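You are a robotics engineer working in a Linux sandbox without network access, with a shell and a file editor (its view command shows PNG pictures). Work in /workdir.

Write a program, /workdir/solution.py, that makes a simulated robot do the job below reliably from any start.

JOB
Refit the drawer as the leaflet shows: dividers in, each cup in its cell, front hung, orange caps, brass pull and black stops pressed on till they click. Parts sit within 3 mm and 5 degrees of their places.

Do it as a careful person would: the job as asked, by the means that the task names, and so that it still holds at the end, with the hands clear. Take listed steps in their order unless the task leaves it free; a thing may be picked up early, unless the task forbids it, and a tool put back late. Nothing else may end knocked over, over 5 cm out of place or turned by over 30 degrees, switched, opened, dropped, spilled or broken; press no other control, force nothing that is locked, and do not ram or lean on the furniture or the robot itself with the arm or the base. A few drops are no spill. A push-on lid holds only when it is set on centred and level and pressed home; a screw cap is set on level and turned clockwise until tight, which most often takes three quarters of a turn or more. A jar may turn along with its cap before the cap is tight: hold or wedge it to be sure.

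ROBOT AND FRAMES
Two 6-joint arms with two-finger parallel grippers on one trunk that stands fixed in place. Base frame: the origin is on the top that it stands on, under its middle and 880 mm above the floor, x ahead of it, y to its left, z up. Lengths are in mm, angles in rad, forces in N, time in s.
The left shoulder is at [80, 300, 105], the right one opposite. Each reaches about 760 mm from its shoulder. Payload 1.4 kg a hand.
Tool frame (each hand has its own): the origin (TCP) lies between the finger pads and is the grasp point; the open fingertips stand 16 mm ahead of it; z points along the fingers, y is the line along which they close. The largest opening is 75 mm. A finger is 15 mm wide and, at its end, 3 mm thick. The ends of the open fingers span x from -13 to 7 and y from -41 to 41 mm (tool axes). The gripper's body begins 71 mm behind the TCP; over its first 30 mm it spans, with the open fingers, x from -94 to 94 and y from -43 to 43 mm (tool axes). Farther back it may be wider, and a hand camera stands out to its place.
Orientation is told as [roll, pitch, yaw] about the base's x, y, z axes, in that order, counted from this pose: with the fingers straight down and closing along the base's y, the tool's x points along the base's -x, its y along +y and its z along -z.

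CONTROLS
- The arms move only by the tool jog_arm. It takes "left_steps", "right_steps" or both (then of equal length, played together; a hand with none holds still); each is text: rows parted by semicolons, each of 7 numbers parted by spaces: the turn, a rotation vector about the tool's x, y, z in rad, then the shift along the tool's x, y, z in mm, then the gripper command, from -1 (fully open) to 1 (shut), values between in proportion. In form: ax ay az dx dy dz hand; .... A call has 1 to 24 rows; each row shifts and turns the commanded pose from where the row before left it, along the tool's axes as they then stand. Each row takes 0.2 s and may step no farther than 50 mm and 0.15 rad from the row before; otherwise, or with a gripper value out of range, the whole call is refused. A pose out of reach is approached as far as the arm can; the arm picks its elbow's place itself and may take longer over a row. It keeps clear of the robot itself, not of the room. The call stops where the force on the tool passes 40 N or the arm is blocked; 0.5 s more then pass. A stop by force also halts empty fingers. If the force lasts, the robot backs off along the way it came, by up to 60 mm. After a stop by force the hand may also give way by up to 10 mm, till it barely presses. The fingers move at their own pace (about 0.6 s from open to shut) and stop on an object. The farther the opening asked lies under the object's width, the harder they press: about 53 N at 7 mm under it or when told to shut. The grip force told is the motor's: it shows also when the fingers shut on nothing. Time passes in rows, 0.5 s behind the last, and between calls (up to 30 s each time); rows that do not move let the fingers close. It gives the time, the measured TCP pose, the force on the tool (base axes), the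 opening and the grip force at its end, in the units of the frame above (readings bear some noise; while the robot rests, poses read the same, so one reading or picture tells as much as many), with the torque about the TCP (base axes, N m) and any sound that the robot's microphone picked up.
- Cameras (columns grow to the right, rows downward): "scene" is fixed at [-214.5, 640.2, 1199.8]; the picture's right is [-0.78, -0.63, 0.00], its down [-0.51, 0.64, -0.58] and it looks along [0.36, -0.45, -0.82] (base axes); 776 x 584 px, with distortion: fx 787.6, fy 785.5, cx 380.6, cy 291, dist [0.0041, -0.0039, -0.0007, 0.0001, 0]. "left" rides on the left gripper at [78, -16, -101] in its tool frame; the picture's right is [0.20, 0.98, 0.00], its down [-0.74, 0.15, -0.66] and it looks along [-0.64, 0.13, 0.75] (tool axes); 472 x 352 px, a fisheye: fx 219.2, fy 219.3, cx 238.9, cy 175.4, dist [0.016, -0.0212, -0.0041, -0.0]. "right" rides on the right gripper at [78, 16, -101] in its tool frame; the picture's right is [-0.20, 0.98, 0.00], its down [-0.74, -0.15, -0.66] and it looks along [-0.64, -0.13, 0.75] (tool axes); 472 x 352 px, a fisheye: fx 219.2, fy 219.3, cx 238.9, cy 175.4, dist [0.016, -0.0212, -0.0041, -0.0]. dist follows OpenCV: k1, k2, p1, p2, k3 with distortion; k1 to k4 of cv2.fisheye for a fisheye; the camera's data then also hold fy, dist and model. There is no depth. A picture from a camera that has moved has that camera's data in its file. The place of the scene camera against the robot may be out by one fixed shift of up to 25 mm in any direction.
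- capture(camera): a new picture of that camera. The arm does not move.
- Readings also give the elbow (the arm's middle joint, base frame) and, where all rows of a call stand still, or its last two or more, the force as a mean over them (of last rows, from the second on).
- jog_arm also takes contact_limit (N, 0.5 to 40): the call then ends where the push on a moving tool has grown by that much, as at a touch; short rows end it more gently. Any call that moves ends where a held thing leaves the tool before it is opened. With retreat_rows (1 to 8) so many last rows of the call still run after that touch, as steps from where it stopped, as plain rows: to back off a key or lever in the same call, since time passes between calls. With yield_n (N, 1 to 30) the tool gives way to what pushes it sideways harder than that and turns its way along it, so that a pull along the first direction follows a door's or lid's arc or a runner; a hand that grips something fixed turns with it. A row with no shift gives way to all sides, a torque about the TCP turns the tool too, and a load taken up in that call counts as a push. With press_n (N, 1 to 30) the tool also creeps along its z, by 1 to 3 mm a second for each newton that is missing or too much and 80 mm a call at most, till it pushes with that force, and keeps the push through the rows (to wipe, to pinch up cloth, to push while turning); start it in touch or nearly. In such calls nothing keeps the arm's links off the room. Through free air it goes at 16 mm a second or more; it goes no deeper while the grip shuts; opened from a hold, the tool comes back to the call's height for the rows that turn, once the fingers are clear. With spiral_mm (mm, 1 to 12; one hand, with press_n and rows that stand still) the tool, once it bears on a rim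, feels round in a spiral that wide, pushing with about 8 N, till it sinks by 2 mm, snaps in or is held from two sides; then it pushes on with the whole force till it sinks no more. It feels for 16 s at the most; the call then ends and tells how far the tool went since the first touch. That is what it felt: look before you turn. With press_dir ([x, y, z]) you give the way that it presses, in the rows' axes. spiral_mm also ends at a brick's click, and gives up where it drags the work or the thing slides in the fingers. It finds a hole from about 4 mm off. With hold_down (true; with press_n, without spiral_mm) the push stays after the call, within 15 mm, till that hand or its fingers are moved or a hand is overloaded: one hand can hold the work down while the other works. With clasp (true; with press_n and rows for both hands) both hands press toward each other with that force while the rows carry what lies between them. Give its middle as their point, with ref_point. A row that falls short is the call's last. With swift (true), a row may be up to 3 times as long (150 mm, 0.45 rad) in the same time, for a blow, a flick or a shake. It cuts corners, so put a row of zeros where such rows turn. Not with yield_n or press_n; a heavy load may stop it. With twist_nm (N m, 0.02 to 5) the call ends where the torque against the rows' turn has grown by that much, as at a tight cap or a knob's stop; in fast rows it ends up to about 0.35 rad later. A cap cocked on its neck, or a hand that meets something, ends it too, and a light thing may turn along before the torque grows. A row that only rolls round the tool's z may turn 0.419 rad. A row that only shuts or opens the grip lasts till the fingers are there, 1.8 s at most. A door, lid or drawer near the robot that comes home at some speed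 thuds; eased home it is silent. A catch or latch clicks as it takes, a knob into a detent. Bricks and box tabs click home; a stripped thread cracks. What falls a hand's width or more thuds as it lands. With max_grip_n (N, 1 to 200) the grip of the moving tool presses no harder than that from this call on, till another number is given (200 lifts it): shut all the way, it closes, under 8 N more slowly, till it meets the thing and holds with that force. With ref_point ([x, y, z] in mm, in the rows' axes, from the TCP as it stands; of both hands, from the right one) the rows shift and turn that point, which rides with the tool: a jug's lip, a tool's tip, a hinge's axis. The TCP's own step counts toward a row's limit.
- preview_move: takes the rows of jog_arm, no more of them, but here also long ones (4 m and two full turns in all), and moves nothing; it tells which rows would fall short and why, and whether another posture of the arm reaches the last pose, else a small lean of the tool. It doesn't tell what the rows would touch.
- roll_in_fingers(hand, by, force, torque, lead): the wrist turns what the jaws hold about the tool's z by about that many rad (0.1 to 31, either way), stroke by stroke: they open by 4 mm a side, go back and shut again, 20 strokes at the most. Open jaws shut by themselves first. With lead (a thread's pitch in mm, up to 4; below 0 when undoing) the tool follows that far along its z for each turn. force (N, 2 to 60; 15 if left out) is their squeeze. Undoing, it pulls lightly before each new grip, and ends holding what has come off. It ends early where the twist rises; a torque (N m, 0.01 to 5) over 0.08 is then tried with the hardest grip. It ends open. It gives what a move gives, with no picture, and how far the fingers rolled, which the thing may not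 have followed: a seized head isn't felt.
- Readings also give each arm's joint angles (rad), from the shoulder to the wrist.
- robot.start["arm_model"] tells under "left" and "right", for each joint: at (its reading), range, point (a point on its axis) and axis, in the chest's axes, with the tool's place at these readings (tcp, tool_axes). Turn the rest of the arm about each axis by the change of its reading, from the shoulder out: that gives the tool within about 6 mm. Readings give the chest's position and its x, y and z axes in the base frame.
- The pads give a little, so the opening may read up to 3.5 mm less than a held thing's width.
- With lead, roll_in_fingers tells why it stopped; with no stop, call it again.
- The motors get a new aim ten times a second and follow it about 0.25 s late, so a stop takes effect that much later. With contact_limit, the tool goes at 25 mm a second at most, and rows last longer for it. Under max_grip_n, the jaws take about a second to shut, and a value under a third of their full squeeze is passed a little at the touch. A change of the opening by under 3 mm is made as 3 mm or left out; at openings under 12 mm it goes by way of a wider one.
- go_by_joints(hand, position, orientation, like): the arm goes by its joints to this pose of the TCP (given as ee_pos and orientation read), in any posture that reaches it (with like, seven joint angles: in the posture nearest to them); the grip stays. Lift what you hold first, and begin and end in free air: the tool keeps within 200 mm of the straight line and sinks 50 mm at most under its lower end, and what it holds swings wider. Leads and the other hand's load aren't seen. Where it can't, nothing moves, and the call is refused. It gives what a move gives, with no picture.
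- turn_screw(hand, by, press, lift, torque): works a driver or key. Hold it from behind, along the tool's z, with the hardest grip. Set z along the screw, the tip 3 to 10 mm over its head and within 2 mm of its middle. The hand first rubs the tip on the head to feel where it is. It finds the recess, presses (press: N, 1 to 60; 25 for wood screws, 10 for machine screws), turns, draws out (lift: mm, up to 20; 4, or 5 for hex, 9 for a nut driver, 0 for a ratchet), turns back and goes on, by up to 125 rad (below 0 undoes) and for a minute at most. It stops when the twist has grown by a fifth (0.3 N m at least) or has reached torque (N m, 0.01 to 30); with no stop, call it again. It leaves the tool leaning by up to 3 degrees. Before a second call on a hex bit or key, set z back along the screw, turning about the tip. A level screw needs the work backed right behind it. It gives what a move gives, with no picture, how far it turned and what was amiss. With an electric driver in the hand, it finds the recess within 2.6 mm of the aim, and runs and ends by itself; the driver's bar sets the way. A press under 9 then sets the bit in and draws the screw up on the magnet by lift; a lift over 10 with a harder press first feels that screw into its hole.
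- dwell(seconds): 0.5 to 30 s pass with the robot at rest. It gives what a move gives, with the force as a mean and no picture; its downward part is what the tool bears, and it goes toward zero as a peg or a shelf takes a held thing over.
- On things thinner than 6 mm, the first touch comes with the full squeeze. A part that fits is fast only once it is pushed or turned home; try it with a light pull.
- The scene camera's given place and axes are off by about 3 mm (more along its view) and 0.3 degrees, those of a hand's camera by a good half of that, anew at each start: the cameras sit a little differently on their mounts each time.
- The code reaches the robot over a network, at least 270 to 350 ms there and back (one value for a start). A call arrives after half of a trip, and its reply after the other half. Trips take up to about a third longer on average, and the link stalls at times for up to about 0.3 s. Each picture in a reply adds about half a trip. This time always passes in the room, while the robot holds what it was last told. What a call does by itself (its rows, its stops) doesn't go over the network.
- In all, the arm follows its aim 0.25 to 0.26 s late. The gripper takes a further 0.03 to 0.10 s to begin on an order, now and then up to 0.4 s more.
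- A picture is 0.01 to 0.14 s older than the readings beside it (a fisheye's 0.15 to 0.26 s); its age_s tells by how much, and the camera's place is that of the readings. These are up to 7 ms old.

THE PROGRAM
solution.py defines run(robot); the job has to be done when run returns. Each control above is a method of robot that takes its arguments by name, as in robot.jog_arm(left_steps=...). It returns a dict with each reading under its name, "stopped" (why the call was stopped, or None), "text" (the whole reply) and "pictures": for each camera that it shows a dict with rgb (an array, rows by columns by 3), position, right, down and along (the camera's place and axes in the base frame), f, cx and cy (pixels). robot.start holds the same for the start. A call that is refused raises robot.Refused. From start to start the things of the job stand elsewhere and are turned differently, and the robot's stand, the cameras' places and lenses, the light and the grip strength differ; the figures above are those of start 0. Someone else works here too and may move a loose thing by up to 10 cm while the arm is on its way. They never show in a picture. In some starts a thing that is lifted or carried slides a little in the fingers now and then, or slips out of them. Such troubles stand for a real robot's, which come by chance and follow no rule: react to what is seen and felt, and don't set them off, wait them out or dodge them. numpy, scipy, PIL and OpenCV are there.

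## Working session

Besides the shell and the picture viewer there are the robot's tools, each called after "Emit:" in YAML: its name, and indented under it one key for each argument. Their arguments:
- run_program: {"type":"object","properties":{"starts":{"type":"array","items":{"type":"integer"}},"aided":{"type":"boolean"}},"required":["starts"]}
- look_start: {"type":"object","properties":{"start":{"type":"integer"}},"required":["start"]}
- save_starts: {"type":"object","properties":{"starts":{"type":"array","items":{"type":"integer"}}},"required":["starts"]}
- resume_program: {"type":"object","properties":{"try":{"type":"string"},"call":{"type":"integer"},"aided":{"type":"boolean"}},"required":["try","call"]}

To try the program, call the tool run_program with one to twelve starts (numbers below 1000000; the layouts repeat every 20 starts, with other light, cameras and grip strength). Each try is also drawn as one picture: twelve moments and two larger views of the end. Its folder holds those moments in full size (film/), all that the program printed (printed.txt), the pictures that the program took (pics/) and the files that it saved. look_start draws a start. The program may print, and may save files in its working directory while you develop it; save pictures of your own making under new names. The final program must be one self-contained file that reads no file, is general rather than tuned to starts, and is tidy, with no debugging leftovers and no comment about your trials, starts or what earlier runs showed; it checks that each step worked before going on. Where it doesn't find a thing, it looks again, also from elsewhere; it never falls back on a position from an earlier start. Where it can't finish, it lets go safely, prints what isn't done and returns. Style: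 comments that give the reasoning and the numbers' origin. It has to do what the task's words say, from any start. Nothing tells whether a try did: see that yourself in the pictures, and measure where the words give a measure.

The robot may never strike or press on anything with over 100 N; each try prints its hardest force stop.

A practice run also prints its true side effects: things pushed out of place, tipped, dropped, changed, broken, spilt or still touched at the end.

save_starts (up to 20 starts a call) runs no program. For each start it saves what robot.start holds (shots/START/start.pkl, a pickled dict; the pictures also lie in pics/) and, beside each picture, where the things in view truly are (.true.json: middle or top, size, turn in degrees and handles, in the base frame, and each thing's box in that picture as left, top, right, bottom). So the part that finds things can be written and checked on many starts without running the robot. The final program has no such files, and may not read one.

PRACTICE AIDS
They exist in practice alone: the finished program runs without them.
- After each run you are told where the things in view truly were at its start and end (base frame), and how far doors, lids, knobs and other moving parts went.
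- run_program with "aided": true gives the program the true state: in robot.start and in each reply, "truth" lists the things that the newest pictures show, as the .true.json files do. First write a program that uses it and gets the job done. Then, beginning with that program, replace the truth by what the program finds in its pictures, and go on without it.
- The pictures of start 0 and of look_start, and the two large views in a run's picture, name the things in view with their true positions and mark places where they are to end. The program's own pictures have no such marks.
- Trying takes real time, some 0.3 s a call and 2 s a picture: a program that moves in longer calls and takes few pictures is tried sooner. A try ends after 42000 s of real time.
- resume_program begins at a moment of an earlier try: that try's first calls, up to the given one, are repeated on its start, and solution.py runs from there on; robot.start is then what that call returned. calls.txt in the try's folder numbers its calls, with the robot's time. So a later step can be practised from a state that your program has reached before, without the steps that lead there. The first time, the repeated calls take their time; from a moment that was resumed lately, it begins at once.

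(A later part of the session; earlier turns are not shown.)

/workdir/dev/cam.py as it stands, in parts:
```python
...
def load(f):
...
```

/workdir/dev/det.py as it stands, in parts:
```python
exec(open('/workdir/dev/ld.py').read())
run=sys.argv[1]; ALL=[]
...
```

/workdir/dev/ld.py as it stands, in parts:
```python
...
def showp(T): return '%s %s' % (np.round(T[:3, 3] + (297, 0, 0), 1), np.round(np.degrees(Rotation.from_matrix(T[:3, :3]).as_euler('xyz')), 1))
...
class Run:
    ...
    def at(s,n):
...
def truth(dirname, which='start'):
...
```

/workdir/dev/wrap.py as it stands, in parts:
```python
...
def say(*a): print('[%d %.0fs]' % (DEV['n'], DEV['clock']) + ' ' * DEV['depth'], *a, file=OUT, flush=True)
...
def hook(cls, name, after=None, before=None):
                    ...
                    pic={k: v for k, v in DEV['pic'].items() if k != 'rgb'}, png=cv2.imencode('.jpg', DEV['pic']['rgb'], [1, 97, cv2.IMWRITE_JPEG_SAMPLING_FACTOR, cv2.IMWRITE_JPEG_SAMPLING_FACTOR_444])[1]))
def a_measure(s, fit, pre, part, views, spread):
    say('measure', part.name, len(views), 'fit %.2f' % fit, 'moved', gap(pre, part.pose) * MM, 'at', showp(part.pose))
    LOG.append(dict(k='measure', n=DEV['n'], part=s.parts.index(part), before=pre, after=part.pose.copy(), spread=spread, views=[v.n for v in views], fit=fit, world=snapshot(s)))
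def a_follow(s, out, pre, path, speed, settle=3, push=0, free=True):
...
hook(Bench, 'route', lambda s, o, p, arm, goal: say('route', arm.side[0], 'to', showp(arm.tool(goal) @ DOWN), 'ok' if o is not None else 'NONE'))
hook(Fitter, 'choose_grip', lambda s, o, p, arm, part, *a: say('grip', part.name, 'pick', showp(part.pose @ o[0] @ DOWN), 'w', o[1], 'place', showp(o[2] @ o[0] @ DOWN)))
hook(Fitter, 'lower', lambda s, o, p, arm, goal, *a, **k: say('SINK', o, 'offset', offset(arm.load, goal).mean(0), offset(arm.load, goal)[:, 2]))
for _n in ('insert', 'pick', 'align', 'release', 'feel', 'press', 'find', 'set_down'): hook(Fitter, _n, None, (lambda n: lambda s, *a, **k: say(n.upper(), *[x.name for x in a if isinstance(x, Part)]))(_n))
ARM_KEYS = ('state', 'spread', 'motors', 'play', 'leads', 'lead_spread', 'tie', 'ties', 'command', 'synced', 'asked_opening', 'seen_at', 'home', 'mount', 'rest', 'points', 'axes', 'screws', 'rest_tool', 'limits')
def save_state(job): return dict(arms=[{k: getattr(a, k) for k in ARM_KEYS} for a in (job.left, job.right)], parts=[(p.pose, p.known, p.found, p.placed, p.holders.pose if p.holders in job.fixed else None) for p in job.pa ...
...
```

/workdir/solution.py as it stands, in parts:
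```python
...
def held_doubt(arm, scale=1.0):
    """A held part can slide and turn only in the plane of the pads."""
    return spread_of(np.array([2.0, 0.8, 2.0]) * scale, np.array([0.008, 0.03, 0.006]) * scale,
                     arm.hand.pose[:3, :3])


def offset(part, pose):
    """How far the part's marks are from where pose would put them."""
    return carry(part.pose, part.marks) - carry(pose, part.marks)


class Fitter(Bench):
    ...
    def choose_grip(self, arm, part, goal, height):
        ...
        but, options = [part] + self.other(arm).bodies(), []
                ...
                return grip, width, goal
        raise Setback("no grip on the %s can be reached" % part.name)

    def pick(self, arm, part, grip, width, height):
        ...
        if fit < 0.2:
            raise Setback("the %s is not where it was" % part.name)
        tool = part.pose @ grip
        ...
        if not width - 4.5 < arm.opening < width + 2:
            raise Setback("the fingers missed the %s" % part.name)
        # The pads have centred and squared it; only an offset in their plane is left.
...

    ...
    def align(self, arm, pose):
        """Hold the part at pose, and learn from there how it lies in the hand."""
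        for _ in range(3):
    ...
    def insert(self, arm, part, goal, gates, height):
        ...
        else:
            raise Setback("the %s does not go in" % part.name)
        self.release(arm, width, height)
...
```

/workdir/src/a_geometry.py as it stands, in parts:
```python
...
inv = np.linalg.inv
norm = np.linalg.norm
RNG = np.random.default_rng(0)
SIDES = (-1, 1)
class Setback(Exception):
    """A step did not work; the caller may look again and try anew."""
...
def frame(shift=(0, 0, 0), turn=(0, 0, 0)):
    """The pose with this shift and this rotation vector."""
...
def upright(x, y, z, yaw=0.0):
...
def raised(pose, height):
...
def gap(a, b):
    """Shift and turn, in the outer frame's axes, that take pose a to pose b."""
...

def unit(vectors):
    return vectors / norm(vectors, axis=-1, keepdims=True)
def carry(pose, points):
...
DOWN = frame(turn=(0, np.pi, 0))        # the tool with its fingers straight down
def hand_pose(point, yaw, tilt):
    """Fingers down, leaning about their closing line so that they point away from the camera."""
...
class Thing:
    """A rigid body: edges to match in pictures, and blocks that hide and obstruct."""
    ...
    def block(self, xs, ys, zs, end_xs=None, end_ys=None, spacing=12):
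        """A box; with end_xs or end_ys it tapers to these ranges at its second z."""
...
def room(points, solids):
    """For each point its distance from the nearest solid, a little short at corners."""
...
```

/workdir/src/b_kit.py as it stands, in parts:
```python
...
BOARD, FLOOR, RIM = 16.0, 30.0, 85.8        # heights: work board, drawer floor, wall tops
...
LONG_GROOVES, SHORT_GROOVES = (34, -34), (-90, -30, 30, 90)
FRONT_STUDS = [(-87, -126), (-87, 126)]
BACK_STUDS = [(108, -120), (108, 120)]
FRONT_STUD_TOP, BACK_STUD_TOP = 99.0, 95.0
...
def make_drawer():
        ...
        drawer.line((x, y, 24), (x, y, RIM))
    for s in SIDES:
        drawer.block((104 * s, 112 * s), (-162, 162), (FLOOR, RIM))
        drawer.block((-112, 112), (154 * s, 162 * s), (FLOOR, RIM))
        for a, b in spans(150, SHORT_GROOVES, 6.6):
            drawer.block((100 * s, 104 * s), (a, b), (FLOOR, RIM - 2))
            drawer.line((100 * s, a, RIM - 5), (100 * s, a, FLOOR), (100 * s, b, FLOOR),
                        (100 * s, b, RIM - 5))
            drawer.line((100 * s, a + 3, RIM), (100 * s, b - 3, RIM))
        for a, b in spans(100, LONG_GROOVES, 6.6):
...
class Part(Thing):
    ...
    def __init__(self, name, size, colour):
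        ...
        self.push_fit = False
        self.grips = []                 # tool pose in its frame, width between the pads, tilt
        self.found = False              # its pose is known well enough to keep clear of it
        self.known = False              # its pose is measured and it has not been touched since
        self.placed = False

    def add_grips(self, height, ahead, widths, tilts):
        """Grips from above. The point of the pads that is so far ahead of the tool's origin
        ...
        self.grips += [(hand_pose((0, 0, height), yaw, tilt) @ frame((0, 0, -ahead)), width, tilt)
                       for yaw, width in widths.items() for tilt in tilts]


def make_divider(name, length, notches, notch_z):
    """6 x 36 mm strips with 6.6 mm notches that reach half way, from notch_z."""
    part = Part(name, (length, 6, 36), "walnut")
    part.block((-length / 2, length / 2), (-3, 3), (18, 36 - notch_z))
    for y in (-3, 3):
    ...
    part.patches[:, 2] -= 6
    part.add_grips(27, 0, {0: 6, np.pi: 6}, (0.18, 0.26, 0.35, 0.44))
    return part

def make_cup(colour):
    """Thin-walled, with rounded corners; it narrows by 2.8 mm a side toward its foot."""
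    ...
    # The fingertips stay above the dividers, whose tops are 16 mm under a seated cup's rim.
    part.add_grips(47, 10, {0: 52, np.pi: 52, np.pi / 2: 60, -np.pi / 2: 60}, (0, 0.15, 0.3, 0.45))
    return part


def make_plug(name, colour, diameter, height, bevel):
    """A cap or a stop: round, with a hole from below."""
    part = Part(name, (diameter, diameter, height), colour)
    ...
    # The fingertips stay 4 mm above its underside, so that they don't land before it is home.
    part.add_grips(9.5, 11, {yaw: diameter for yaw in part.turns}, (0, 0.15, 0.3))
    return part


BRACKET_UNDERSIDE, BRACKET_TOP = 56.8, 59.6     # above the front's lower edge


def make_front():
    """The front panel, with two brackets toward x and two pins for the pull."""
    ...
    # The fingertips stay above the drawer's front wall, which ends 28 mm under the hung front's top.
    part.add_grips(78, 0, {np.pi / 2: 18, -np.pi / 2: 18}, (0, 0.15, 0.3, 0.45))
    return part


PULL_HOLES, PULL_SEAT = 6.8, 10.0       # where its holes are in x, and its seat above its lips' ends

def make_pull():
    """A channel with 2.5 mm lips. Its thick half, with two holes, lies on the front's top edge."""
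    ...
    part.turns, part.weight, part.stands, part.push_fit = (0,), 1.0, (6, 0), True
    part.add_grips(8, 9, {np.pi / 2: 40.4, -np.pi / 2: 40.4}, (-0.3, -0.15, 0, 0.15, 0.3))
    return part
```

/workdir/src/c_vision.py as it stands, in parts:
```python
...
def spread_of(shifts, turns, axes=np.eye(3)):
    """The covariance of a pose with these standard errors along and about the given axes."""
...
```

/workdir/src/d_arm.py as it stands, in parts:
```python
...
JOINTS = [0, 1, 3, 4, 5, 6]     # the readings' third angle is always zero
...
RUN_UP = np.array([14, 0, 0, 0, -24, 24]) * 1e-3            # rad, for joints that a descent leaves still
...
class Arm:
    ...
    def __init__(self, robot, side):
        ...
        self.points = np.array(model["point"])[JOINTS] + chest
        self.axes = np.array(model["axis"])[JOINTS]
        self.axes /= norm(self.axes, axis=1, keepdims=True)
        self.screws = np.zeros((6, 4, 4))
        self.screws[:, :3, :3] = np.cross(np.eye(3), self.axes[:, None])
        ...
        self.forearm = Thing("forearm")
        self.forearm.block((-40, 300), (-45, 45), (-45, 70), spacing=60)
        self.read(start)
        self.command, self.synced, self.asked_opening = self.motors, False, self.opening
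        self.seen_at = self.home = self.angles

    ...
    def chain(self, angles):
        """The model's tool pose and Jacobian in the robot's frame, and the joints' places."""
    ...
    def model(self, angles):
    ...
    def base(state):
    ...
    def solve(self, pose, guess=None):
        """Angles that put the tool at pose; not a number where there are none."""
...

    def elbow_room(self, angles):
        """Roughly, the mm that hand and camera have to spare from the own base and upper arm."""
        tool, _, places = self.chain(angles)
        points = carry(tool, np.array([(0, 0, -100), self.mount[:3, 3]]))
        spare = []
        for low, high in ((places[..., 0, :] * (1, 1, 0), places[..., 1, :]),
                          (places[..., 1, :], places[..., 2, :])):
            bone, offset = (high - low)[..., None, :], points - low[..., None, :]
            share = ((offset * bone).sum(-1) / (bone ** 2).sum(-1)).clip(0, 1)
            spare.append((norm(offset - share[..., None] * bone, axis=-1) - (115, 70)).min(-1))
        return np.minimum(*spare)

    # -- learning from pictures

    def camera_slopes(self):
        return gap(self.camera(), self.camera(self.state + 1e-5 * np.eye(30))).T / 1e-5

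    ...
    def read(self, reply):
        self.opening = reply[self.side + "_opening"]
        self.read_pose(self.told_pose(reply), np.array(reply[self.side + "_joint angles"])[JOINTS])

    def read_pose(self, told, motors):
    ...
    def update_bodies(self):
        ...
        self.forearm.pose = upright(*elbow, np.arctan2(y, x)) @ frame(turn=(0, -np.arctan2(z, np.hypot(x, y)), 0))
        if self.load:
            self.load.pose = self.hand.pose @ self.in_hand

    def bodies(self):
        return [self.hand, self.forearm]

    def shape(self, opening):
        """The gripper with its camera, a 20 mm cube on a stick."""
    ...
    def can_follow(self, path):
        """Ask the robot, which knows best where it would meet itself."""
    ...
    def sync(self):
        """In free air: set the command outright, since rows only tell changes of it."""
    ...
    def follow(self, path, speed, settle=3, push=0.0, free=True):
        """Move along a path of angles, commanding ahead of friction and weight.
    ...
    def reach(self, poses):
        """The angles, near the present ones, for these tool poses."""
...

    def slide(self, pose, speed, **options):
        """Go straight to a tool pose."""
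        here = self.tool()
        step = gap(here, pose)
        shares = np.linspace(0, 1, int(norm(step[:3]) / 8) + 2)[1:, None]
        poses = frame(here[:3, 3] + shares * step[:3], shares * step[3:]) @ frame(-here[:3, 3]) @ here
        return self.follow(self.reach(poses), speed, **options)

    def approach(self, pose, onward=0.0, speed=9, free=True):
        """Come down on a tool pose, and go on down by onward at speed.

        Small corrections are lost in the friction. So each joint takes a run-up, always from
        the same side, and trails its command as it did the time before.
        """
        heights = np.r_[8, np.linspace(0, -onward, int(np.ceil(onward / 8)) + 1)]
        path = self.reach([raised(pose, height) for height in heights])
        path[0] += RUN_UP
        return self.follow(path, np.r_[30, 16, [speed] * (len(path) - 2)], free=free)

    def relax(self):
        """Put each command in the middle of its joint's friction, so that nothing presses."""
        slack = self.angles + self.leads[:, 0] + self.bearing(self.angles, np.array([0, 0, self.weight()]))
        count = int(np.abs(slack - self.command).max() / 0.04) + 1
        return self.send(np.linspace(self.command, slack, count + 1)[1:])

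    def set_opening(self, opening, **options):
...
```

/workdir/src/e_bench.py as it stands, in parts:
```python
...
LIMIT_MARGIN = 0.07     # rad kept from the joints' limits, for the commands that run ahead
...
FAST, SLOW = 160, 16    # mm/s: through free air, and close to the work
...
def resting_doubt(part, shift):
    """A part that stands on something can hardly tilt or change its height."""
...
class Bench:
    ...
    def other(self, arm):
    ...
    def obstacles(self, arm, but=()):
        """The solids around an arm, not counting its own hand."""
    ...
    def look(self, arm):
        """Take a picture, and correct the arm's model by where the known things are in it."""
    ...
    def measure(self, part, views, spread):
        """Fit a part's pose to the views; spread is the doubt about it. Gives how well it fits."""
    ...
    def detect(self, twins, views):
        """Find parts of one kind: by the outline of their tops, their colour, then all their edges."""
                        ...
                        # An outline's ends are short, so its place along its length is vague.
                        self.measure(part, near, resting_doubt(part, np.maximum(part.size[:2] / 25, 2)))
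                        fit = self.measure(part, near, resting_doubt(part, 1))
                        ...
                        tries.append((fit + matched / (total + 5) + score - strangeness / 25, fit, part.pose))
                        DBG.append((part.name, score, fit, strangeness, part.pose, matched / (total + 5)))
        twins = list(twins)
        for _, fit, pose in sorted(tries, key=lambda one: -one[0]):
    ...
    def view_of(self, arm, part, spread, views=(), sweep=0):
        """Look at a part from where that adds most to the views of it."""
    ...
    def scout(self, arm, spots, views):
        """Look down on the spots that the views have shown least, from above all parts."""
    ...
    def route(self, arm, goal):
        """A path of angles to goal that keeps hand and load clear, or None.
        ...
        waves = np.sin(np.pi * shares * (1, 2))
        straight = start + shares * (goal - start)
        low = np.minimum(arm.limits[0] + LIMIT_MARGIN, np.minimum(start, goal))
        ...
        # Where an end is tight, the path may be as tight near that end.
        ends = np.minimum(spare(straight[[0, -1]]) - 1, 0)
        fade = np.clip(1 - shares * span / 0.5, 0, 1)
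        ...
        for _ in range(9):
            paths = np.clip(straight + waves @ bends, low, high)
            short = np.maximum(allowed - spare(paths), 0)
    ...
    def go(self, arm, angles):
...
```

View /workdir/v/a.png

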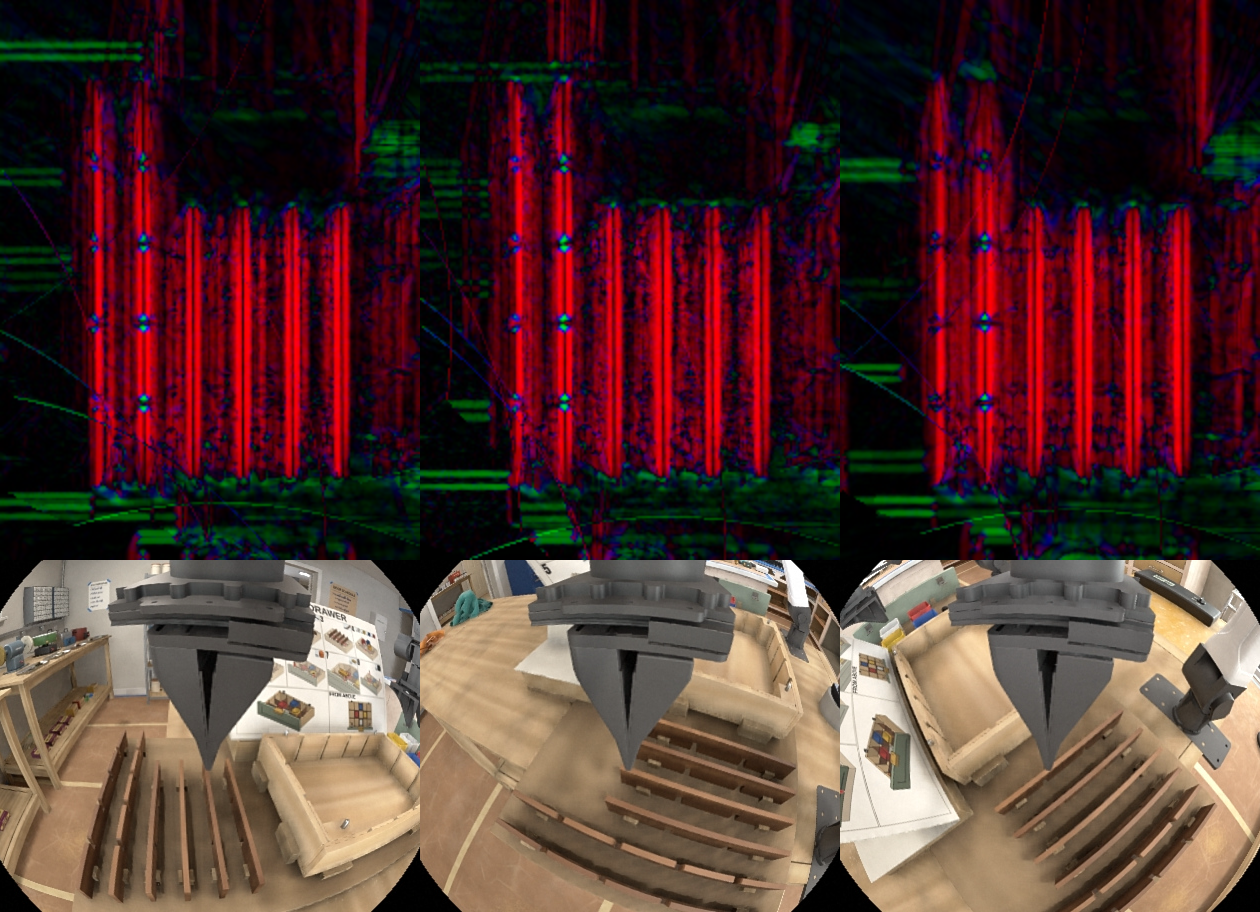

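```bash
cd /workdir && sed -i 's|np.maximum(part.size\[:2\] / 25, 2)|np.maximum(part.size[:2] / 25, 4)|' src/e_bench.py && export OMP_NUM_THREADS=1 OPENBLAS_NUM_THREADS=1; (python3 dev/det.py 017 32 33 34 35 > /tmp/o1 &  python3 dev/det.py 017 36 37 38 39 > /tmp/o2; wait); cat /tmp/o1 /tmp/o2
```

```text
32 30s  | fro 0.9 1.25/1.10 | lon 1.1 1.35/1.07 | sho 0.6 1.66/0.87 | red 0.8 1.56/0.00 | blu 0.7 1.56/0.65 | yel 0.4 1.35/0.64 | whi 0.8 1.37/0.67 | bra 0.7 1.44/1.34 | ora 1.1 1.36/0.00 | bla 1.0 0.00/0.68
33 27s  | fro 0.6 1.53/1.32 | lon 1.1 1.31/1.05 | sho 0.6 1.69/1.07 | red 0.8 1.74/0.00 | blu 0.4 1.62/0.79 | yel 0.7 1.52/0.70 | whi 0.5 1.50/0.74 | bra 0.7 1.56/1.42 | ora 0.9 0.00/0.00 | bla 1.3 0.00/0.75
34 24s  | fro 0.4 1.43/1.20 | lon 1.5 1.30/0.92 | sho 1.0 1.51/1.22 | red 0.8 1.72/0.00 | blu 0.4 1.75/0.84 | yel 0.5 1.71/0.83 | whi 0.9 1.66/0.75 | bra 0.5 1.52/1.39 | ora 0.8 1.47/0.43 | bla 1.2 1.49/0.47
35 24s  | fro 1.2 1.61/1.27 | lon 1.3 1.06/0.86 | sho 1.3 1.30/0.95 | red 0.3 1.78/0.00 | blu 0.7 1.69/0.00 | yel 1.9 1.57/0.98 | whi 0.7 1.58/0.78 | bra 0.8 1.60/1.46 | ora 0.6 1.47/0.00 | bla 0.8 0.00/0.56
    long divider [array([-0.26, -6.94,  0.53,  0.19]), array([-1.56, -0.76,  1.11,  0.21])]
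36 26s  | fro 1.2 1.42/1.24 | lon 7.0 0.00/0.93 | sho 1.5 1.47/0.87 | red 1.0 1.75/0.00 | blu 0.4 1.57/0.00 | yel 1.1 1.40/0.58 | whi 1.2 1.50/0.66 | bra 0.9 1.68/1.55 | ora 1.2 1.40/0.00 | bla 0.9 0.00/0.65
37 25s  | fro 0.5 1.50/1.28 | lon 1.5 1.39/1.14 | sho 1.1 1.59/1.01 | red 0.8 1.79/0.00 | blu 0.3 1.77/0.00 | yel 0.7 1.76/0.00 | whi 0.6 1.69/0.80 | bra 0.9 1.68/1.56 | ora 1.0 1.47/0.00 | bla 0.9 0.00/0.65
38 31s  | fro 2.3 1.51/1.20 | lon 1.6 1.43/0.97 | sho 2.9 1.62/0.92 | red 0.1 1.81/0.00 | blu 0.5 1.81/0.00 | yel 0.5 1.64/0.78 | whi 1.1 1.64/0.82 | bra 0.6 1.71/1.56 | ora 0.8 1.42/0.63 | bla 0.8 0.00/0.45
39 27s  | fro 1.4 1.58/1.34 | lon 2.2 1.04/0.86 | sho 1.6 1.28/0.95 | red 0.5 1.71/0.00 | blu 0.5 1.77/0.00 | yel 0.4 1.58/0.00 | whi 1.0 1.45/0.75 | bra 1.0 1.57/1.39 | ora 0.8 1.31/0.00 | bla 1.1 0.00/0.62
```

```bash
cd /workdir && cp -r src src_bak1 && python3 - <<'E'
s=open('src/b_kit.py').read()
s=s.replace('''        self.grips = []                 # tool pose in its frame, width between the pads, tilt
''','''        self.grips = []                 # tool pose in its frame, width between the pads, tilt
        self.carry = 112                # its underside's height on the way, 13 mm over the studs
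        self.gate = RIM - FLOOR         # how far above its place it may first catch on something
        self.entry = None               # poses against its place: it arrives, is measured, goes in
''')
s=s.replace('''                       for yaw, width in widths.items() for tilt in tilts]

''','''                       for yaw, width in widths.items() for tilt in tilts]

    def set_entry(self, *waypoints):
        """Waypoints are a shift along its x, a height over the gate, and a dip of its x end."""
        self.entry = np.array([frame((x, 0, self.gate + z), (0, dip, 0)) for x, z, dip in waypoints])

''')
s=s.replace('''    part.add_grips(27, 0, {0: 6, np.pi: 6}, (0.18, 0.26, 0.35, 0.44))
''','''    for s in SIDES:
        part.holders.block((s * (length / 2 - 60), s * (length / 2 - 25)), (-9, 9), (0, 8))
    part.add_grips(27, 0, {0: 6, np.pi: 6}, (0.18, 0.26, 0.35, 0.44))
    # Level, it has only 1 mm to spare at either end. So one end goes in first, aimed at the
    # middle of its 4 mm deep groove, and is pushed to that groove's bottom to clear the other.
    dip = 12 / length
    part.set_entry((-1, 32, dip), (-1, 12, dip), (-1, 0, dip), (2.5, 0, dip), (2.5, -7, 0))
''')
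s=s.replace('''(0, 0.15, 0.3, 0.45))
    return part


def make_plug(name, colour, diameter, height, bevel):''','''(0, 0.15, 0.3, 0.45))
    part.set_entry((0, 26, 0), (0, 6, 0), (0, -8, 0))
    return part


def make_plug(name, colour, diameter, height, bevel, stud):''')
s=s.replace('''(0, 0.15, 0.3))
    return part


BRACKET_UNDERSIDE''','''(0, 0.15, 0.3))
    part.carry, part.gate = 130, stud   # it has to clear the hung front
    part.set_entry((0, 32, 0), (0, 5, 0), (0, -6, 0))
    return part


BRACKET_UNDERSIDE''')
s=s.replace('''{np.pi / 2: 18, -np.pi / 2: 18}, (0, 0.15, 0.3, 0.45))
''','''{np.pi / 2: 18, -np.pi / 2: 18}, (0, 0.15, 0.3, 0.45))
    # It comes from ahead of the drawer and is laid against its wall, which squares it to the studs.
    part.carry, part.gate = 58, FRONT_STUD_TOP - RIM
    part.set_entry((-22, 18, 0), (-4, 6, 0), (2, 5, 0), (2, -7, 0))
''')
s=s.replace('''(-0.3, -0.15, 0, 0.15, 0.3))
''','''(-0.3, -0.15, 0, 0.15, 0.3))
    part.carry, part.gate = 136, 7      # the pins stand 7 mm over the hung front
    part.set_entry((0, 25, 0), (0, 8, 0), (0, -5, 0))
''')
open('src/b_kit.py','w').write(s)

s=open('src/d_arm.py').read()
a=s.index("    def elbow_room("); b=s.index("    # -- learning from pictures")
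s=s[:a]+'''    def elbow_room(self, angles):
        """Roughly, the mm that hand, camera and load have to spare from the own base and upper arm."""
        tool, _, places = self.chain(angles)
        points, radii = np.array([(0, 0, -100), self.mount[:3, 3]]), [115, 70]
        if self.load:
            ends = carry(self.in_hand, self.load.skin[::10])
            points, radii = np.vstack([points, ends]), radii + [60] * len(ends)
        points, spare = carry(tool, points), []
        for low, high in ((places[..., 0, :] * (1, 1, 0), places[..., 1, :]),
                          (places[..., 1, :], places[..., 2, :])):
            bone, offset = (high - low)[..., None, :], points - low[..., None, :]
            share = ((offset * bone).sum(-1) / (bone ** 2).sum(-1)).clip(0, 1)
            spare.append((norm(offset - share[..., None] * bone, axis=-1) - radii).min(-1))
        return np.minimum(*spare)

'''+s[b:]
a=s.index("    def slide(self"); b=s.index("    def relax(self")
s=s[:a]+'''    def slide(self, pose, speed, **options):
        """Go straight to a tool pose."""
        return self.follow(self.reach(straight(self.tool(), pose)), speed, **options)

    def approach(self, poses, speed=9, free=True):
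        """Come down on the first tool pose, and go on through the others at speed.

        Small corrections are lost in the friction. So each joint takes a run-up, always from
        the same side, and trails its command as it did the time before.
        """
        onward = [pose for a, b in zip(poses, poses[1:]) for pose in straight(a, b)]
        path = self.reach([raised(poses[0], 8), poses[0]] + onward)
        path[0] += RUN_UP
        return self.follow(path, np.r_[30, 16, [speed] * len(onward)], free=free)

    def lift(self, height):
        """Go straight up by height, slowly at first; where the arm ends, stop short of it."""
        heights = np.linspace(0, height, int(height / 8) + 2)[1:]
        path = self.solve(np.array([raised(self.tool(), h) for h in heights]), self.angles)
        usable = np.logical_and.accumulate(self.margin(path) > 0)
        if usable.any():
            self.follow(path[usable], np.where(heights < 22, 25, 70)[usable])

'''+s[b:]
s=s.replace("self.axes /= norm(self.axes, axis=1, keepdims=True)\n","").replace('''        self.axes = np.array(model["axis"])[JOINTS]
        ''','''        self.axes = unit(np.array(model["axis"])[JOINTS])
''').replace('''[JOINTS])
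        self.screws = np.zeros''','''[JOINTS])
        self.screws = np.zeros''')
s=s.replace('''        self.forearm.block((-40, 300), (-45, 45), (-45, 70), spacing=60)
''','''        self.forearm.block((-40, 300), (-45, 45), (-45, 70), spacing=60)
        self.pedestal = Thing("pedestal")
        self.pedestal.block((-50, 50), (-50, 50), (0, 150), spacing=60)
''')
s=s.replace('''        if self.load:
            self.load.pose = self.hand.pose @ self.in_hand

    def bodies(self):
        return [self.hand, self.forearm]''','''        self.pedestal.pose = self.base(self.state) @ frame(self.points[0] * (1, 1, 0))
        if self.load:
            self.load.pose = self.hand.pose @ self.in_hand

    def bodies(self):
        return [self.hand, self.forearm, self.pedestal]''')
open('src/d_arm.py','w').write(s)

s=open('src/a_geometry.py').read()
s=s.replace('''def unit(vectors):''','''def straight(a, b):
    """Poses on the straight way from a to b, at most 8 mm apart; a itself is left out."""
    step = gap(a, b)
    shares = np.linspace(0, 1, int(norm(step[:3]) / 8) + 2)[1:, None]
    return frame(a[:3, 3] + shares * step[:3], shares * step[3:]) @ frame(-a[:3, 3]) @ a


def unit(vectors):''')
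open('src/a_geometry.py','w').write(s)
s=open('src/e_bench.py').read()
s=s.replace("                        DBG.append((part.name, score, fit, strangeness, part.pose, matched / (total + 5)))\n","")
s=s.replace('''        straight = start + shares * (goal - start)''','''        direct = start + shares * (goal - start)''').replace("spare(straight[[0, -1]])","spare(direct[[0, -1]])").replace("np.clip(straight + waves","np.clip(direct + waves")
open('src/e_bench.py','w').write(s)
E
grep -n "self.axes" src/d_arm.py | head; sed -n 30,40p src/d_arm.py
cat > src/f_skills.py <<'E'

# ---------------------------------------------------------------- handling

TIPS = 16               # mm that the fingertips stand ahead of the tool's origin
WIDE, NARROW = 20, 9    # mm of opening beyond a part's width: to take it, and to let go of it
PART_SEEN = 0.24        # share of a part's edges that must be found where it is thought to be


def held_doubt(arm, scale=1.0):
    """A held part can slide and turn only in the plane of the pads."""
    return spread_of(np.array([2.0 * scale, 0.8, 2.0 * scale]), np.array([0.008, 0.03 * scale, 0.006]),
                     arm.hand.pose[:3, :3])


def offset(part, pose):
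    """How far the part's marks are from where pose would put them."""
    return carry(part.pose, part.marks) - carry(pose, part.marks)


def aloft(part, poses):
    """These poses of a part, raised to the height at which it is carried."""
    poses = poses.copy()
    poses[..., 2, 3] = np.maximum(part.carry, poses[..., 2, 3] + 25)
    return poses


class Fitter(Bench):

    # -- choosing an arm and a grip

    def strains(self, arm, part, low, high, extra):
        """For each pair of poses of a part and each grip: a cost of working between the two,
        which grows near a joint's limit and near things. It is endless where that can't be done."""
        grips, widths, _ = (np.array(column) for column in zip(*part.grips))
        tools = (np.stack([low, high])[:, :, None] @ grips).reshape(2, -1, 4, 4)
        angles, widths = arm.solve(tools), np.tile(widths, len(low))
        margin = arm.margin(angles).min(0)
        solids = self.obstacles(arm, but=[part, part.holders] + self.other(arm).bodies())
        costs = np.full(len(widths), np.inf)
        for width in set(widths):
            usable = np.flatnonzero((widths == width) & (margin > LIMIT_MARGIN))
            clear = room(carry(tools[0, usable], arm.shape(min(width + extra, 75)).skin), solids).min(-1)
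            tight = np.maximum(10 - arm.elbow_room(angles[:, usable]).min(0), 0)
            # Far out, the arm is soft and its errors grow.
            far = np.maximum(norm(tools[0, usable, :2, 3] - arm.pedestal.pose[:2, 3], axis=1) - 400, 0)
            cost = 0.02 / (margin[usable] - 0.05) + tight / 30 + far / 60 + 1.5 / np.maximum(clear, 0.3)
            costs[usable] = np.where(clear > 0.3, cost, np.inf)
        return costs.reshape(len(low), -1)

    def resting_places(self, part, count):
        """Random free poses for a part, on the board or on the table ahead of the drawer."""
        places = RNG.uniform((-230, -420, 0), (200, 420, 0), (20 * count, 3))
        places[:count, :2] = RNG.uniform((-230, -120), (-180, 120), (count, 2))
        places = places[(np.arange(len(places)) < count) | (places[:, 0] > -147)]
        places[count:, 2] = BOARD
        poses = frame(places, RNG.uniform(-np.pi, np.pi, (len(places), 1)) * (0, 0, 1))
        # It needs ground well round its middle, and 20 mm to everything else.
        foot = np.array([(i, j, 0) for i in SIDES for j in SIDES]) * (10 + part.size / 10) - (0, 0, 1)
        poses = poses[room(carry(poses, foot), self.fixed[1].solids()).max(1) < 0]
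        skins = carry(poses, part.skin[::3]) + (0, 0, 20)
        solids = np.concatenate([self.obstacles(arm, but=[part, self.other(arm).hand, self.other(arm).forearm])
                                 for arm in self.arms])
        return poses[[room(skin, solids).min() > 19.9 for skin in skins]][:2 * count]

    def choose_move(self, part, goal):
        """The arm, grip, width and pose for a part's next move, and whether that pose is its goal.

        Where no single grip serves well, the part is first put down to be taken anew.
        """
        goals = goal @ frame(turn=np.outer(part.turns, (0, 0, 1)))
        tilts = np.abs([tilt for *_, tilt in part.grips])
        picks, places, options = [], [], []
        for arm in self.arms:
            picks.append(tilts + self.strains(arm, part, part.pose[None], aloft(part, part.pose[None]), WIDE))
            places.append(self.strains(arm, part, goals, goals @ part.entry[0], NARROW))
            options += [(cost, arm, grip, goals[turn], True)
                        for (turn, grip), cost in np.ndenumerate(picks[-1] + places[-1])]
        if min(option[0] for option in options) > 2:
            rests = self.resting_places(part, 1500 // len(part.grips))
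            there = [self.strains(arm, part, rests, aloft(part, rests), WIDE) for arm in self.arms]
            onward = np.min([(cost + tilts + place.min(0)).min(1) for cost, place in zip(there, places)], 0)
            for arm, pick, cost in zip(self.arms, picks, there):
                options += [(total, arm, grip, rests[rest], False)
                            for (rest, grip), total in np.ndenumerate(pick + cost + onward[:, None] + 0.5)]
        for cost, arm, number, pose, final in sorted(options, key=lambda option: option[0])[:20]:
            grip, width, _ = part.grips[number]
            stations = np.array([aloft(part, part.pose), part.pose, aloft(part, part.pose),
                                 pose @ part.entry[0] if final else aloft(part, pose), pose])
            if np.isfinite(cost) and arm.can_follow(arm.solve(stations @ grip)):
                return arm, grip, width, pose, final
        raise Setback("no grip on the %s can be reached" % part.name)

    # -- taking and letting go

    def pick(self, arm, part, grip, width):
        """Grip the part and lift it to the height at which it is carried."""
        above = part.size[2] - grip[2, 3] + TIPS + 6    # from here the tips clear its top by 6 mm
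        arm.set_opening(min(width + WIDE, 75), max_grip_n=200)
        self.go(arm, arm.solve(raised(part.pose @ grip, above + 14)))
        arm.approach([raised(part.pose @ grip, above)])
        part.known = False
        if self.measure(part, [self.look(arm)], resting_doubt(part, 2.5)) < PART_SEEN:
            part.found = False
            raise Setback("the %s is not where it was" % part.name)
        tool = part.pose @ grip
        arm.approach([raised(tool, above), tool], speed=24)
        arm.relax()
        arm.set_opening(0, max_grip_n=part.squeeze)
        if not width - 4.5 < arm.opening < width + 2:
            part.found = False
            raise Setback("the fingers missed the %s" % part.name)
        # The pads have centred and squared it; only an offset in their plane is left.
        away = gap(np.eye(4), inv(tool) @ arm.tool()) * (1, 0, 1, 0, 1, 0)
        arm.load, arm.in_hand, arm.width = part, inv(grip @ frame(away[:3], away[3:])), width
        arm.lift(aloft(part, part.pose)[2, 3] - part.pose[2, 3])

    def release(self, arm):
        """Let go without pressing, and lift the fingertips clear of the part."""
        part, arm.load = arm.load, None
        arm.relax()
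        arm.set_opening(min(arm.width + NARROW, 75), max_grip_n=200)
        arm.lift(max(part.pose[2, 3] + part.size[2] + 20, 110) + TIPS - arm.tool()[2, 3])

    def set_down(self, arm, pose):
        """Stand the held part on a free place."""
        part = arm.load
        self.go(arm, arm.solve(aloft(part, pose) @ inv(arm.in_hand)))
        arm.slide(raised(pose, 20) @ inv(arm.in_hand), 60)
        self.measure(part, [self.look(arm)], held_doubt(arm))
        arm.approach([raised(pose, h) @ inv(arm.in_hand) for h in (8, -5)], free=False)
        self.release(arm)
        part.pose = upright(*part.pose[:2, 3], pose[2, 3], np.arctan2(part.pose[1, 0], part.pose[0, 0]))
        part.found = self.measure(part, [self.look(arm)], resting_doubt(part, 2.5)) > PART_SEEN

    # -- fitting

    def watch(self, arm):
        """Measure the held part with both cameras; search farther if it has slid in the fingers."""
        part, views = arm.load, [self.look(arm), self.look(self.other(arm))]
        for scale in (1, 3):
            if self.measure(part, views, held_doubt(arm, scale)) > PART_SEEN:
                return

    def align(self, arm, pose):
        """Hold the part at pose, and learn from there how it lies in the hand."""
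        for _ in range(4):
            arm.approach([pose @ inv(arm.in_hand)])
            self.watch(arm)
            if np.abs(offset(arm.load, pose) * (1, 1, 0.5)).max() < 1.6:
                return

    def stir(self, arm, pose, radius):
        """Press lightly and move the held part round pose, first toward its lower side.

        Its friction keeps it some 4 mm behind the command.
        """
        part = arm.load
        downhill = np.arctan2(part.pose[1, 2], part.pose[0, 2])
        shares = np.linspace(0, 1, 25)
        radii = np.r_[radius * 0.8, radius * (0.5 + shares / 2), 0]
        turns = downhill + np.r_[0, shares * 4 * np.pi, 0]
        poses = frame(np.stack([radii * np.cos(turns), radii * np.sin(turns), 0 * radii], 1)) @ pose
        arm.follow(arm.reach(poses @ inv(arm.in_hand)), SLOW, push=2.0, free=False)

    def lower(self, arm, goal):
        """Take the held part in along its entry and on down. Gives False where it is held up."""
        part = arm.load

        def height():
            return offset(part, goal)[:, 2].max()

        arm.approach(goal @ part.entry[1:] @ inv(arm.in_hand), free=False)
        before = part.gate
        while height() > 2.5:
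            if height() > before - 3:
                self.stir(arm, raised(goal, max(height() - 3, 0)), 7)
                if height() > max(before - 3, 2.5):
                    return False
            if part.push_fit:
                break
            before = height()
            arm.slide(raised(goal, max(before - 14, 0)) @ inv(arm.in_hand), SLOW, push=1.5, free=False)
        return True

    def press(self, arm, tool):
        """Push down at a tool pose, harder and harder until it clicks. Gives whether it did."""
        angles, clicked = arm.reach([tool]), False
        for force in range(5, 36, 5):
            clicked = "click" in arm.follow(angles, 5, push=force, free=False)
            if clicked:
                break
        arm.relax()
        return clicked

    def insert(self, arm, goal):
        """Bring the held part to its goal, while the other hand's camera watches."""
        part, helper = arm.load, self.other(arm)
        self.go(arm, arm.solve(goal @ part.entry[0] @ inv(arm.in_hand)))
        view = self.look(arm)
        self.measure(part, [view], held_doubt(arm))
        helper.set_opening(0)
        self.view_of(helper, part, held_doubt(arm), [view], part.entry[0, 2, 3])
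        for attempt in range(6):
            # What failed once is not repeated exactly.
            aim = frame(RNG.normal(size=3) * (0.6, 0.6, 0) * (attempt > 1)) @ goal
            self.align(arm, aim @ part.entry[1])
            if self.lower(arm, aim) and (not part.push_fit or self.press(arm, goal @ inv(arm.in_hand))):
                break
            arm.relax()
            arm.lift(max(part.entry[1, 2, 3] - offset(part, goal)[:, 2].mean(), 0) + 3)
        else:
            raise Setback("the %s does not go in" % part.name)
        self.release(arm)
        self.measure(part, [self.look(arm), self.look(helper)], spread_of([1.5] * 3, [0.015] * 3))
        part.known = part.placed = True

    def install(self, kind, goal):
        part = next(part for part in self.parts if part.name == kind and not part.placed)
        while not part.placed:
            if not part.found:
                self.find(part)
            arm, grip, width, pose, final = self.choose_move(part, goal)
            self.go(self.other(arm), self.other(arm).home)
            self.pick(arm, part, grip, width)
            (self.insert if final else self.set_down)(arm, pose)
E
cat > src/g_job.py <<'E'

# ---------------------------------------------------------------- the job

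CUP_COLOURS = ("red", "blue", "yellow", "white")
FRONT_PLACE = upright(-121, 0, RIM - BRACKET_UNDERSIDE)
CAP_SEAT = FRONT_PLACE[2, 3] + BRACKET_TOP


class Job(Fitter):

    def __init__(self, robot):
        self.front = make_front()
        parts = [self.front]
        parts += [make_divider("long divider", 306, SHORT_GROOVES, 36) for _ in LONG_GROOVES]
        parts += [make_divider("short divider", 206, LONG_GROOVES, 0) for _ in SHORT_GROOVES]
        parts += [make_cup(colour) for colour in CUP_COLOURS] + [make_pull()]
        parts += [make_plug("orange cap", "orange", 16, 16, 2, FRONT_STUD_TOP - CAP_SEAT) for _ in FRONT_STUDS]
        parts += [make_plug("black stop", "black", 18, 14, 0.6, BACK_STUD_TOP - RIM) for _ in BACK_STUDS]
        super().__init__(robot, parts)
        self.plan = dict(blue=(68.5, 0), red=(0, 60), yellow=(0, -60), white=(-68.5, 0))

    def survey(self):
        views = []
        for arm in self.arms:
            arm.sync()
            arm.set_opening(0)
            arm.slide(raised(arm.tool(), 20), 60)
            arm.follow([arm.solve(hand_pose((0, 190 * arm.sign, 165), -1.4 * arm.sign, 0.1))], FAST)
            views.append(self.look(arm))
            self.go(arm, arm.solve(hand_pose((-20, 70 * arm.sign, 150), -0.3 * arm.sign, 0.15)))
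            views.append(self.look(arm))
            arm.home = arm.solve(hand_pose((0, 300 * arm.sign, 160), 0, 0.1))
            spots = np.mgrid[-140:210:25, 190:441:25, 50:51].reshape(3, -1).T * (1., arm.sign, 1)
            for _ in range(5):
                views.append(self.scout(arm, spots, views))
            self.go(arm, arm.home)
        for kind in dict.fromkeys(part.name for part in self.parts):
            self.detect([part for part in self.parts if part.name == kind], views)
        for part in self.parts:
            if part.found:
                part.holders.pose = part.pose
                self.fixed.append(part.holders)

    def find(self, part):
        raise Setback("lost")

    def steps(self):
        yield self.survey
        for x in LONG_GROOVES:
            yield lambda: self.install("long divider", upright(x, 0, FLOOR, np.pi / 2))
        for y in SHORT_GROOVES:
            yield lambda: self.install("short divider", upright(0, y, FLOOR))
        for colour, (x, y) in self.plan.items():
            yield lambda: self.install(colour + " cup", upright(x, y, FLOOR))
        yield lambda: self.install("front", FRONT_PLACE)
        for x, y in FRONT_STUDS:
            yield lambda: self.install("orange cap", upright(x, y, CAP_SEAT))
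        yield lambda: self.install("brass pull", self.front.pose @ frame((-PULL_HOLES, 0, 85 - PULL_SEAT)))
        for x, y in BACK_STUDS:
            yield lambda: self.install("black stop", upright(x, y, RIM))


def run(robot):
    job = Job(robot)
    for step in job.steps():
        step()
E
python3 - <<'E'
s=open('/workdir/dev/wrap.py').read()
s=s.replace("""hook(Fitter, 'choose_grip', lambda s, o, p, arm, part, *a: say('grip', part.name, 'pick', showp(part.pose @ o[0] @ DOWN), 'w', o[1], 'place', showp(o[2] @ o[0] @ DOWN)))""",
"""hook(Fitter, 'choose_move', lambda s, o, p, part, *a: say('grip', o[0].side, part.name, 'pick', showp(part.pose @ o[1] @ DOWN), 'w', o[2], 'place', showp(o[3] @ o[1] @ DOWN), 'final' if o[4] else 'RELAY'))
hook(Bench, 'detect', lambda s, o, p, tw, v: say('DETECT', tw[0].name, *[showp(t.pose) if t.found else None for t in tw]), lambda s, *a: DEV.update(quiet=True))
hook(Bench, 'detect', lambda *a: DEV.update(quiet=False))""")
s=s.replace("def a_measure(s, fit, pre, part, views, spread):\n","def a_measure(s, fit, pre, part, views, spread):\n    if DEV.get('quiet'): return\n")
s=s.replace("'feel', 'press'","'stir', 'press'")
s=s.replace("'synced', 'asked_opening'","'synced', 'asked_opening'")
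open('/workdir/dev/wrap.py','w').write(s)
E
cat > dev/dry.py <<'E'
# dry planning run without physics: choose moves and routes
exec(open('/workdir/dev/ld.py').read())
r=Run(sys.argv[1]); job=r.job; r.at(10**6); left=list(job.parts)
for nm,P in truth(r.dir):
    p=next((p for p in left if p.name==nm),None)
    if p: left.remove(p); p.pose=P; p.found=p.known=True; p.holders.pose=P; job.fixed.append(p.holders)
for a in job.arms: a.home=a.solve(hand_pose((0, 300 * a.sign, 160), 0, 0.1)); a.angles=a.command=a.home; a.update_bodies()
def put(a,q): a.angles=a.command=q; a.update_bodies()
def install(kind,goal):
    part = next(part for part in job.parts if part.name == kind and not part.placed)
    while not part.placed:
        t=time.time(); arm,grip,width,pose,final=job.choose_move(part,goal); t1=time.time()-t
        put(job.other(arm),job.other(arm).home)
        line='%s %s pick %s place %s %s'%(arm.side[0],kind,showp(part.pose@grip@DOWN),showp(pose@grip@DOWN),'' if final else 'RELAY')
        arm.opening=width; put(arm,arm.solve(aloft(part,part.pose)@grip)); arm.load=part; arm.in_hand=inv(grip); arm.update_bodies()
        q=arm.solve((pose@part.entry[0] if final else aloft(part,pose))@grip); ok=[job.route(arm,q) is not None for _ in range(3)]; put(arm,q)
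        print(line,ok,'%.0fs %.0fs'%(t1,time.time()-t),flush=True)
        arm.load=None; part.pose=pose; part.placed=final
job.install=install
for i,s in enumerate(job.steps()):
    if i: s()
E
python3 dev/dry.py 017_start34
```

```text
34:        self.axes = unit(np.array(model["axis"])[JOINTS])
36:        self.screws[:, :3, :3] = np.cross(np.eye(3), self.axes[:, None])
37:        self.screws[:, :3, 3] = np.cross(self.points, self.axes)
69:        axes = (links[..., :3, :3] @ self.axes[..., None])[..., 0]
109:            guess[..., 0] = bearing * self.axes[0, 2]
        chest = np.array(start["chest position"])
        self.rest = np.array(model["at"])[JOINTS]
        self.limits = np.array(model["range"])[JOINTS].T
        self.points = np.array(model["point"])[JOINTS] + chest
        self.axes = unit(np.array(model["axis"])[JOINTS])
        self.screws = np.zeros((6, 4, 4))
        self.screws[:, :3, :3] = np.cross(np.eye(3), self.axes[:, None])
        self.screws[:, :3, 3] = np.cross(self.points, self.axes)
        self.rest_tool = frame(model["tcp"] + chest, turn_of(np.array(model["tool_axes"]).T))
        self.lens = Lens(start["pictures"][side])
        self.mount = inv(self.told_pose(start)) @ camera_pose(start["pictures"][side])
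l long divider pick [330. 408.  43.] [  0.  -14.9   0. ] place [331.   0.  57.] [  0.  -14.9 -90. ]  [True, True, True] 0s 2s
l long divider pick [330. 371.  43.] [  0.  -10.3   0. ] place [263.   0.  57.] [  0.  -10.3 -90. ]  [True, True, True] 0s 2s
l short divider pick [285. 334.  43.] [  0.  -25.2   0. ] place [297. -90.  57.] [  0.  -25.2   0. ]  [True, True, True] 0s 2s
l short divider pick [285. 297.  43.] [  0.  -14.9   0. ] place [297. -30.  57.] [  0.  -14.9   0. ]  [True, True, True] 0s 0s
l short divider pick [285. 260.  43.] [  0.  -10.3   0. ] place [297.  30.  57.] [  0.  -10.3   0. ]  [True, True, True] 0s 0s
l short divider pick [285. 223.  43.] [  0.  -10.3   0. ] place [297.  90.  57.] [  0.  -10.3   0. ]  [True, True, True] 0s 0s
r blue cup pick [ 310.7 -227.    72. ] [  0.  -25.8   0. ] place [361.2   0.   86. ] [  0.  -25.8   0. ]  [True, True, True] 0s 0s
r red cup pick [ 310.7 -309.    72. ] [  0.  -25.8   0. ] place [292.7  60.   86. ] [  0.  -25.8   0. ]  [True, True, True] 0s 0s
r yellow cup pick [ 404.  -244.    72.6] [  0.  -17.2   0. ] place [294.  -60.   86.6] [  0.  -17.2   0. ]  [True, True, True] 0s 0s
r white cup pick [ 404.  -326.    72.6] [  0.  -17.2   0. ] place [225.5   0.   86.6] [  0.  -17.2   0. ]  [True, True, True] 0s 0sTraceback (most recent call last):
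  File "/workdir/dev/dry.py", line 21, in <module>
    if i: s()
          ~^^
  File "<string>", line 1508, in <lambda>
  File "/workdir/dev/dry.py", line 12, in install
    t=time.time(); arm,grip,width,pose,final=job.choose_move(part,goal); t1=time.time()-t
                                             ~~~~~~~~~~~~~~~^^^^^^^^^^^
  File "<string>", line 1319, in choose_move
Setback: no grip on the front can be reached
```

```bash
cd /workdir && cat > /tmp/t.py <<'E'
src=open('/workdir/dev/dry.py').read().split('job.install=install')[0]; sys_argv=['x','017_start34']
import sys; sys.argv=sys_argv; exec(src)
for p in job.parts:
    if 'cup' in p.name or 'divider' in p.name: p.pose=upright(0,0,FLOOR); p.placed=True
part=job.front; goal=FRONT_PLACE
goals=goal[None]
for arm in job.arms:
    print(arm.side,'pick',job.strains(arm, part, part.pose[None], aloft(part, part.pose[None]), WIDE),'place',job.strains(arm, part, goals, goals @ part.entry[0], NARROW))
t=time.time(); rests=job.resting_places(part,1500); print(len(rests),time.time()-t)
arm=job.right; c=job.strains(arm,part,rests,aloft(part,rests),WIDE); print(time.time()-t)
tot=c[:,:4].min(1)+c[:,4:].min(1)
for i in np.argsort(tot)[:12]: print(showp(rests[i]),c[i])
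E
python3 /tmp/t.py
```

```text
left pick [[inf inf inf inf inf inf inf inf]] place [[ inf  inf  inf  inf 0.48 0.4  0.38 0.36]]
right pick [[ inf  inf  inf  inf 0.37 0.12 0.08 0.06]] place [[0.77 0.42 0.39 0.36  inf  inf  inf  inf]]
178 2.3485958576202393
3.25827956199646
[ 317.6 -379.5   16. ] [  0.    0.  167.4] [0.22 0.21 0.22  inf 0.22  inf  inf  inf]
[ 298.9 -378.7   16. ] [  0.    0.  166.8] [0.22 0.21 0.22  inf 0.22  inf  inf  inf]
[ 313.4 -381.1   16. ] [  0.   0. -19.] [0.22 0.23  inf  inf 0.22 0.24  inf  inf]
[ 318.2 -379.9   16. ] [  0.    0.  162.6] [0.22 0.23  inf  inf 0.22 0.24  inf  inf]
[ 318.1 -378.3   16. ] [  0.    0.  160.6] [0.22 0.25  inf  inf 0.22 0.23  inf  inf]
[ 325.8 -379.2   16. ] [  0.   0. -20.] [0.22 0.23 0.25  inf 0.22 0.26  inf  inf]
[ 348.6 -381.2   16. ] [  0.    0.  -10.3] [0.23  inf  inf  inf 0.24 0.22 0.22  inf]
[71.2 -5.7  0. ] [  0.    0.  -11.2] [0.32 0.13 0.09 0.07  inf  inf  inf  inf]
[ 93.3 -21.5   0. ] [  0.    0.  173.4] [ inf  inf  inf  inf 0.31 0.15 0.12 0.1 ]
[102.8  40.6   0. ] [  0.    0.  177.6] [ inf  inf  inf  inf  inf 0.16 0.11 0.1 ]
[ 79.4 -42.6   0. ] [ 0.   0.  -2.3] [0.25 0.13 0.1  0.08  inf  inf  inf  inf]
[78.3 47.   0. ] [   0.     0.  -172.5] [ inf  inf  inf  inf  inf 0.15 0.1  0.08]
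```

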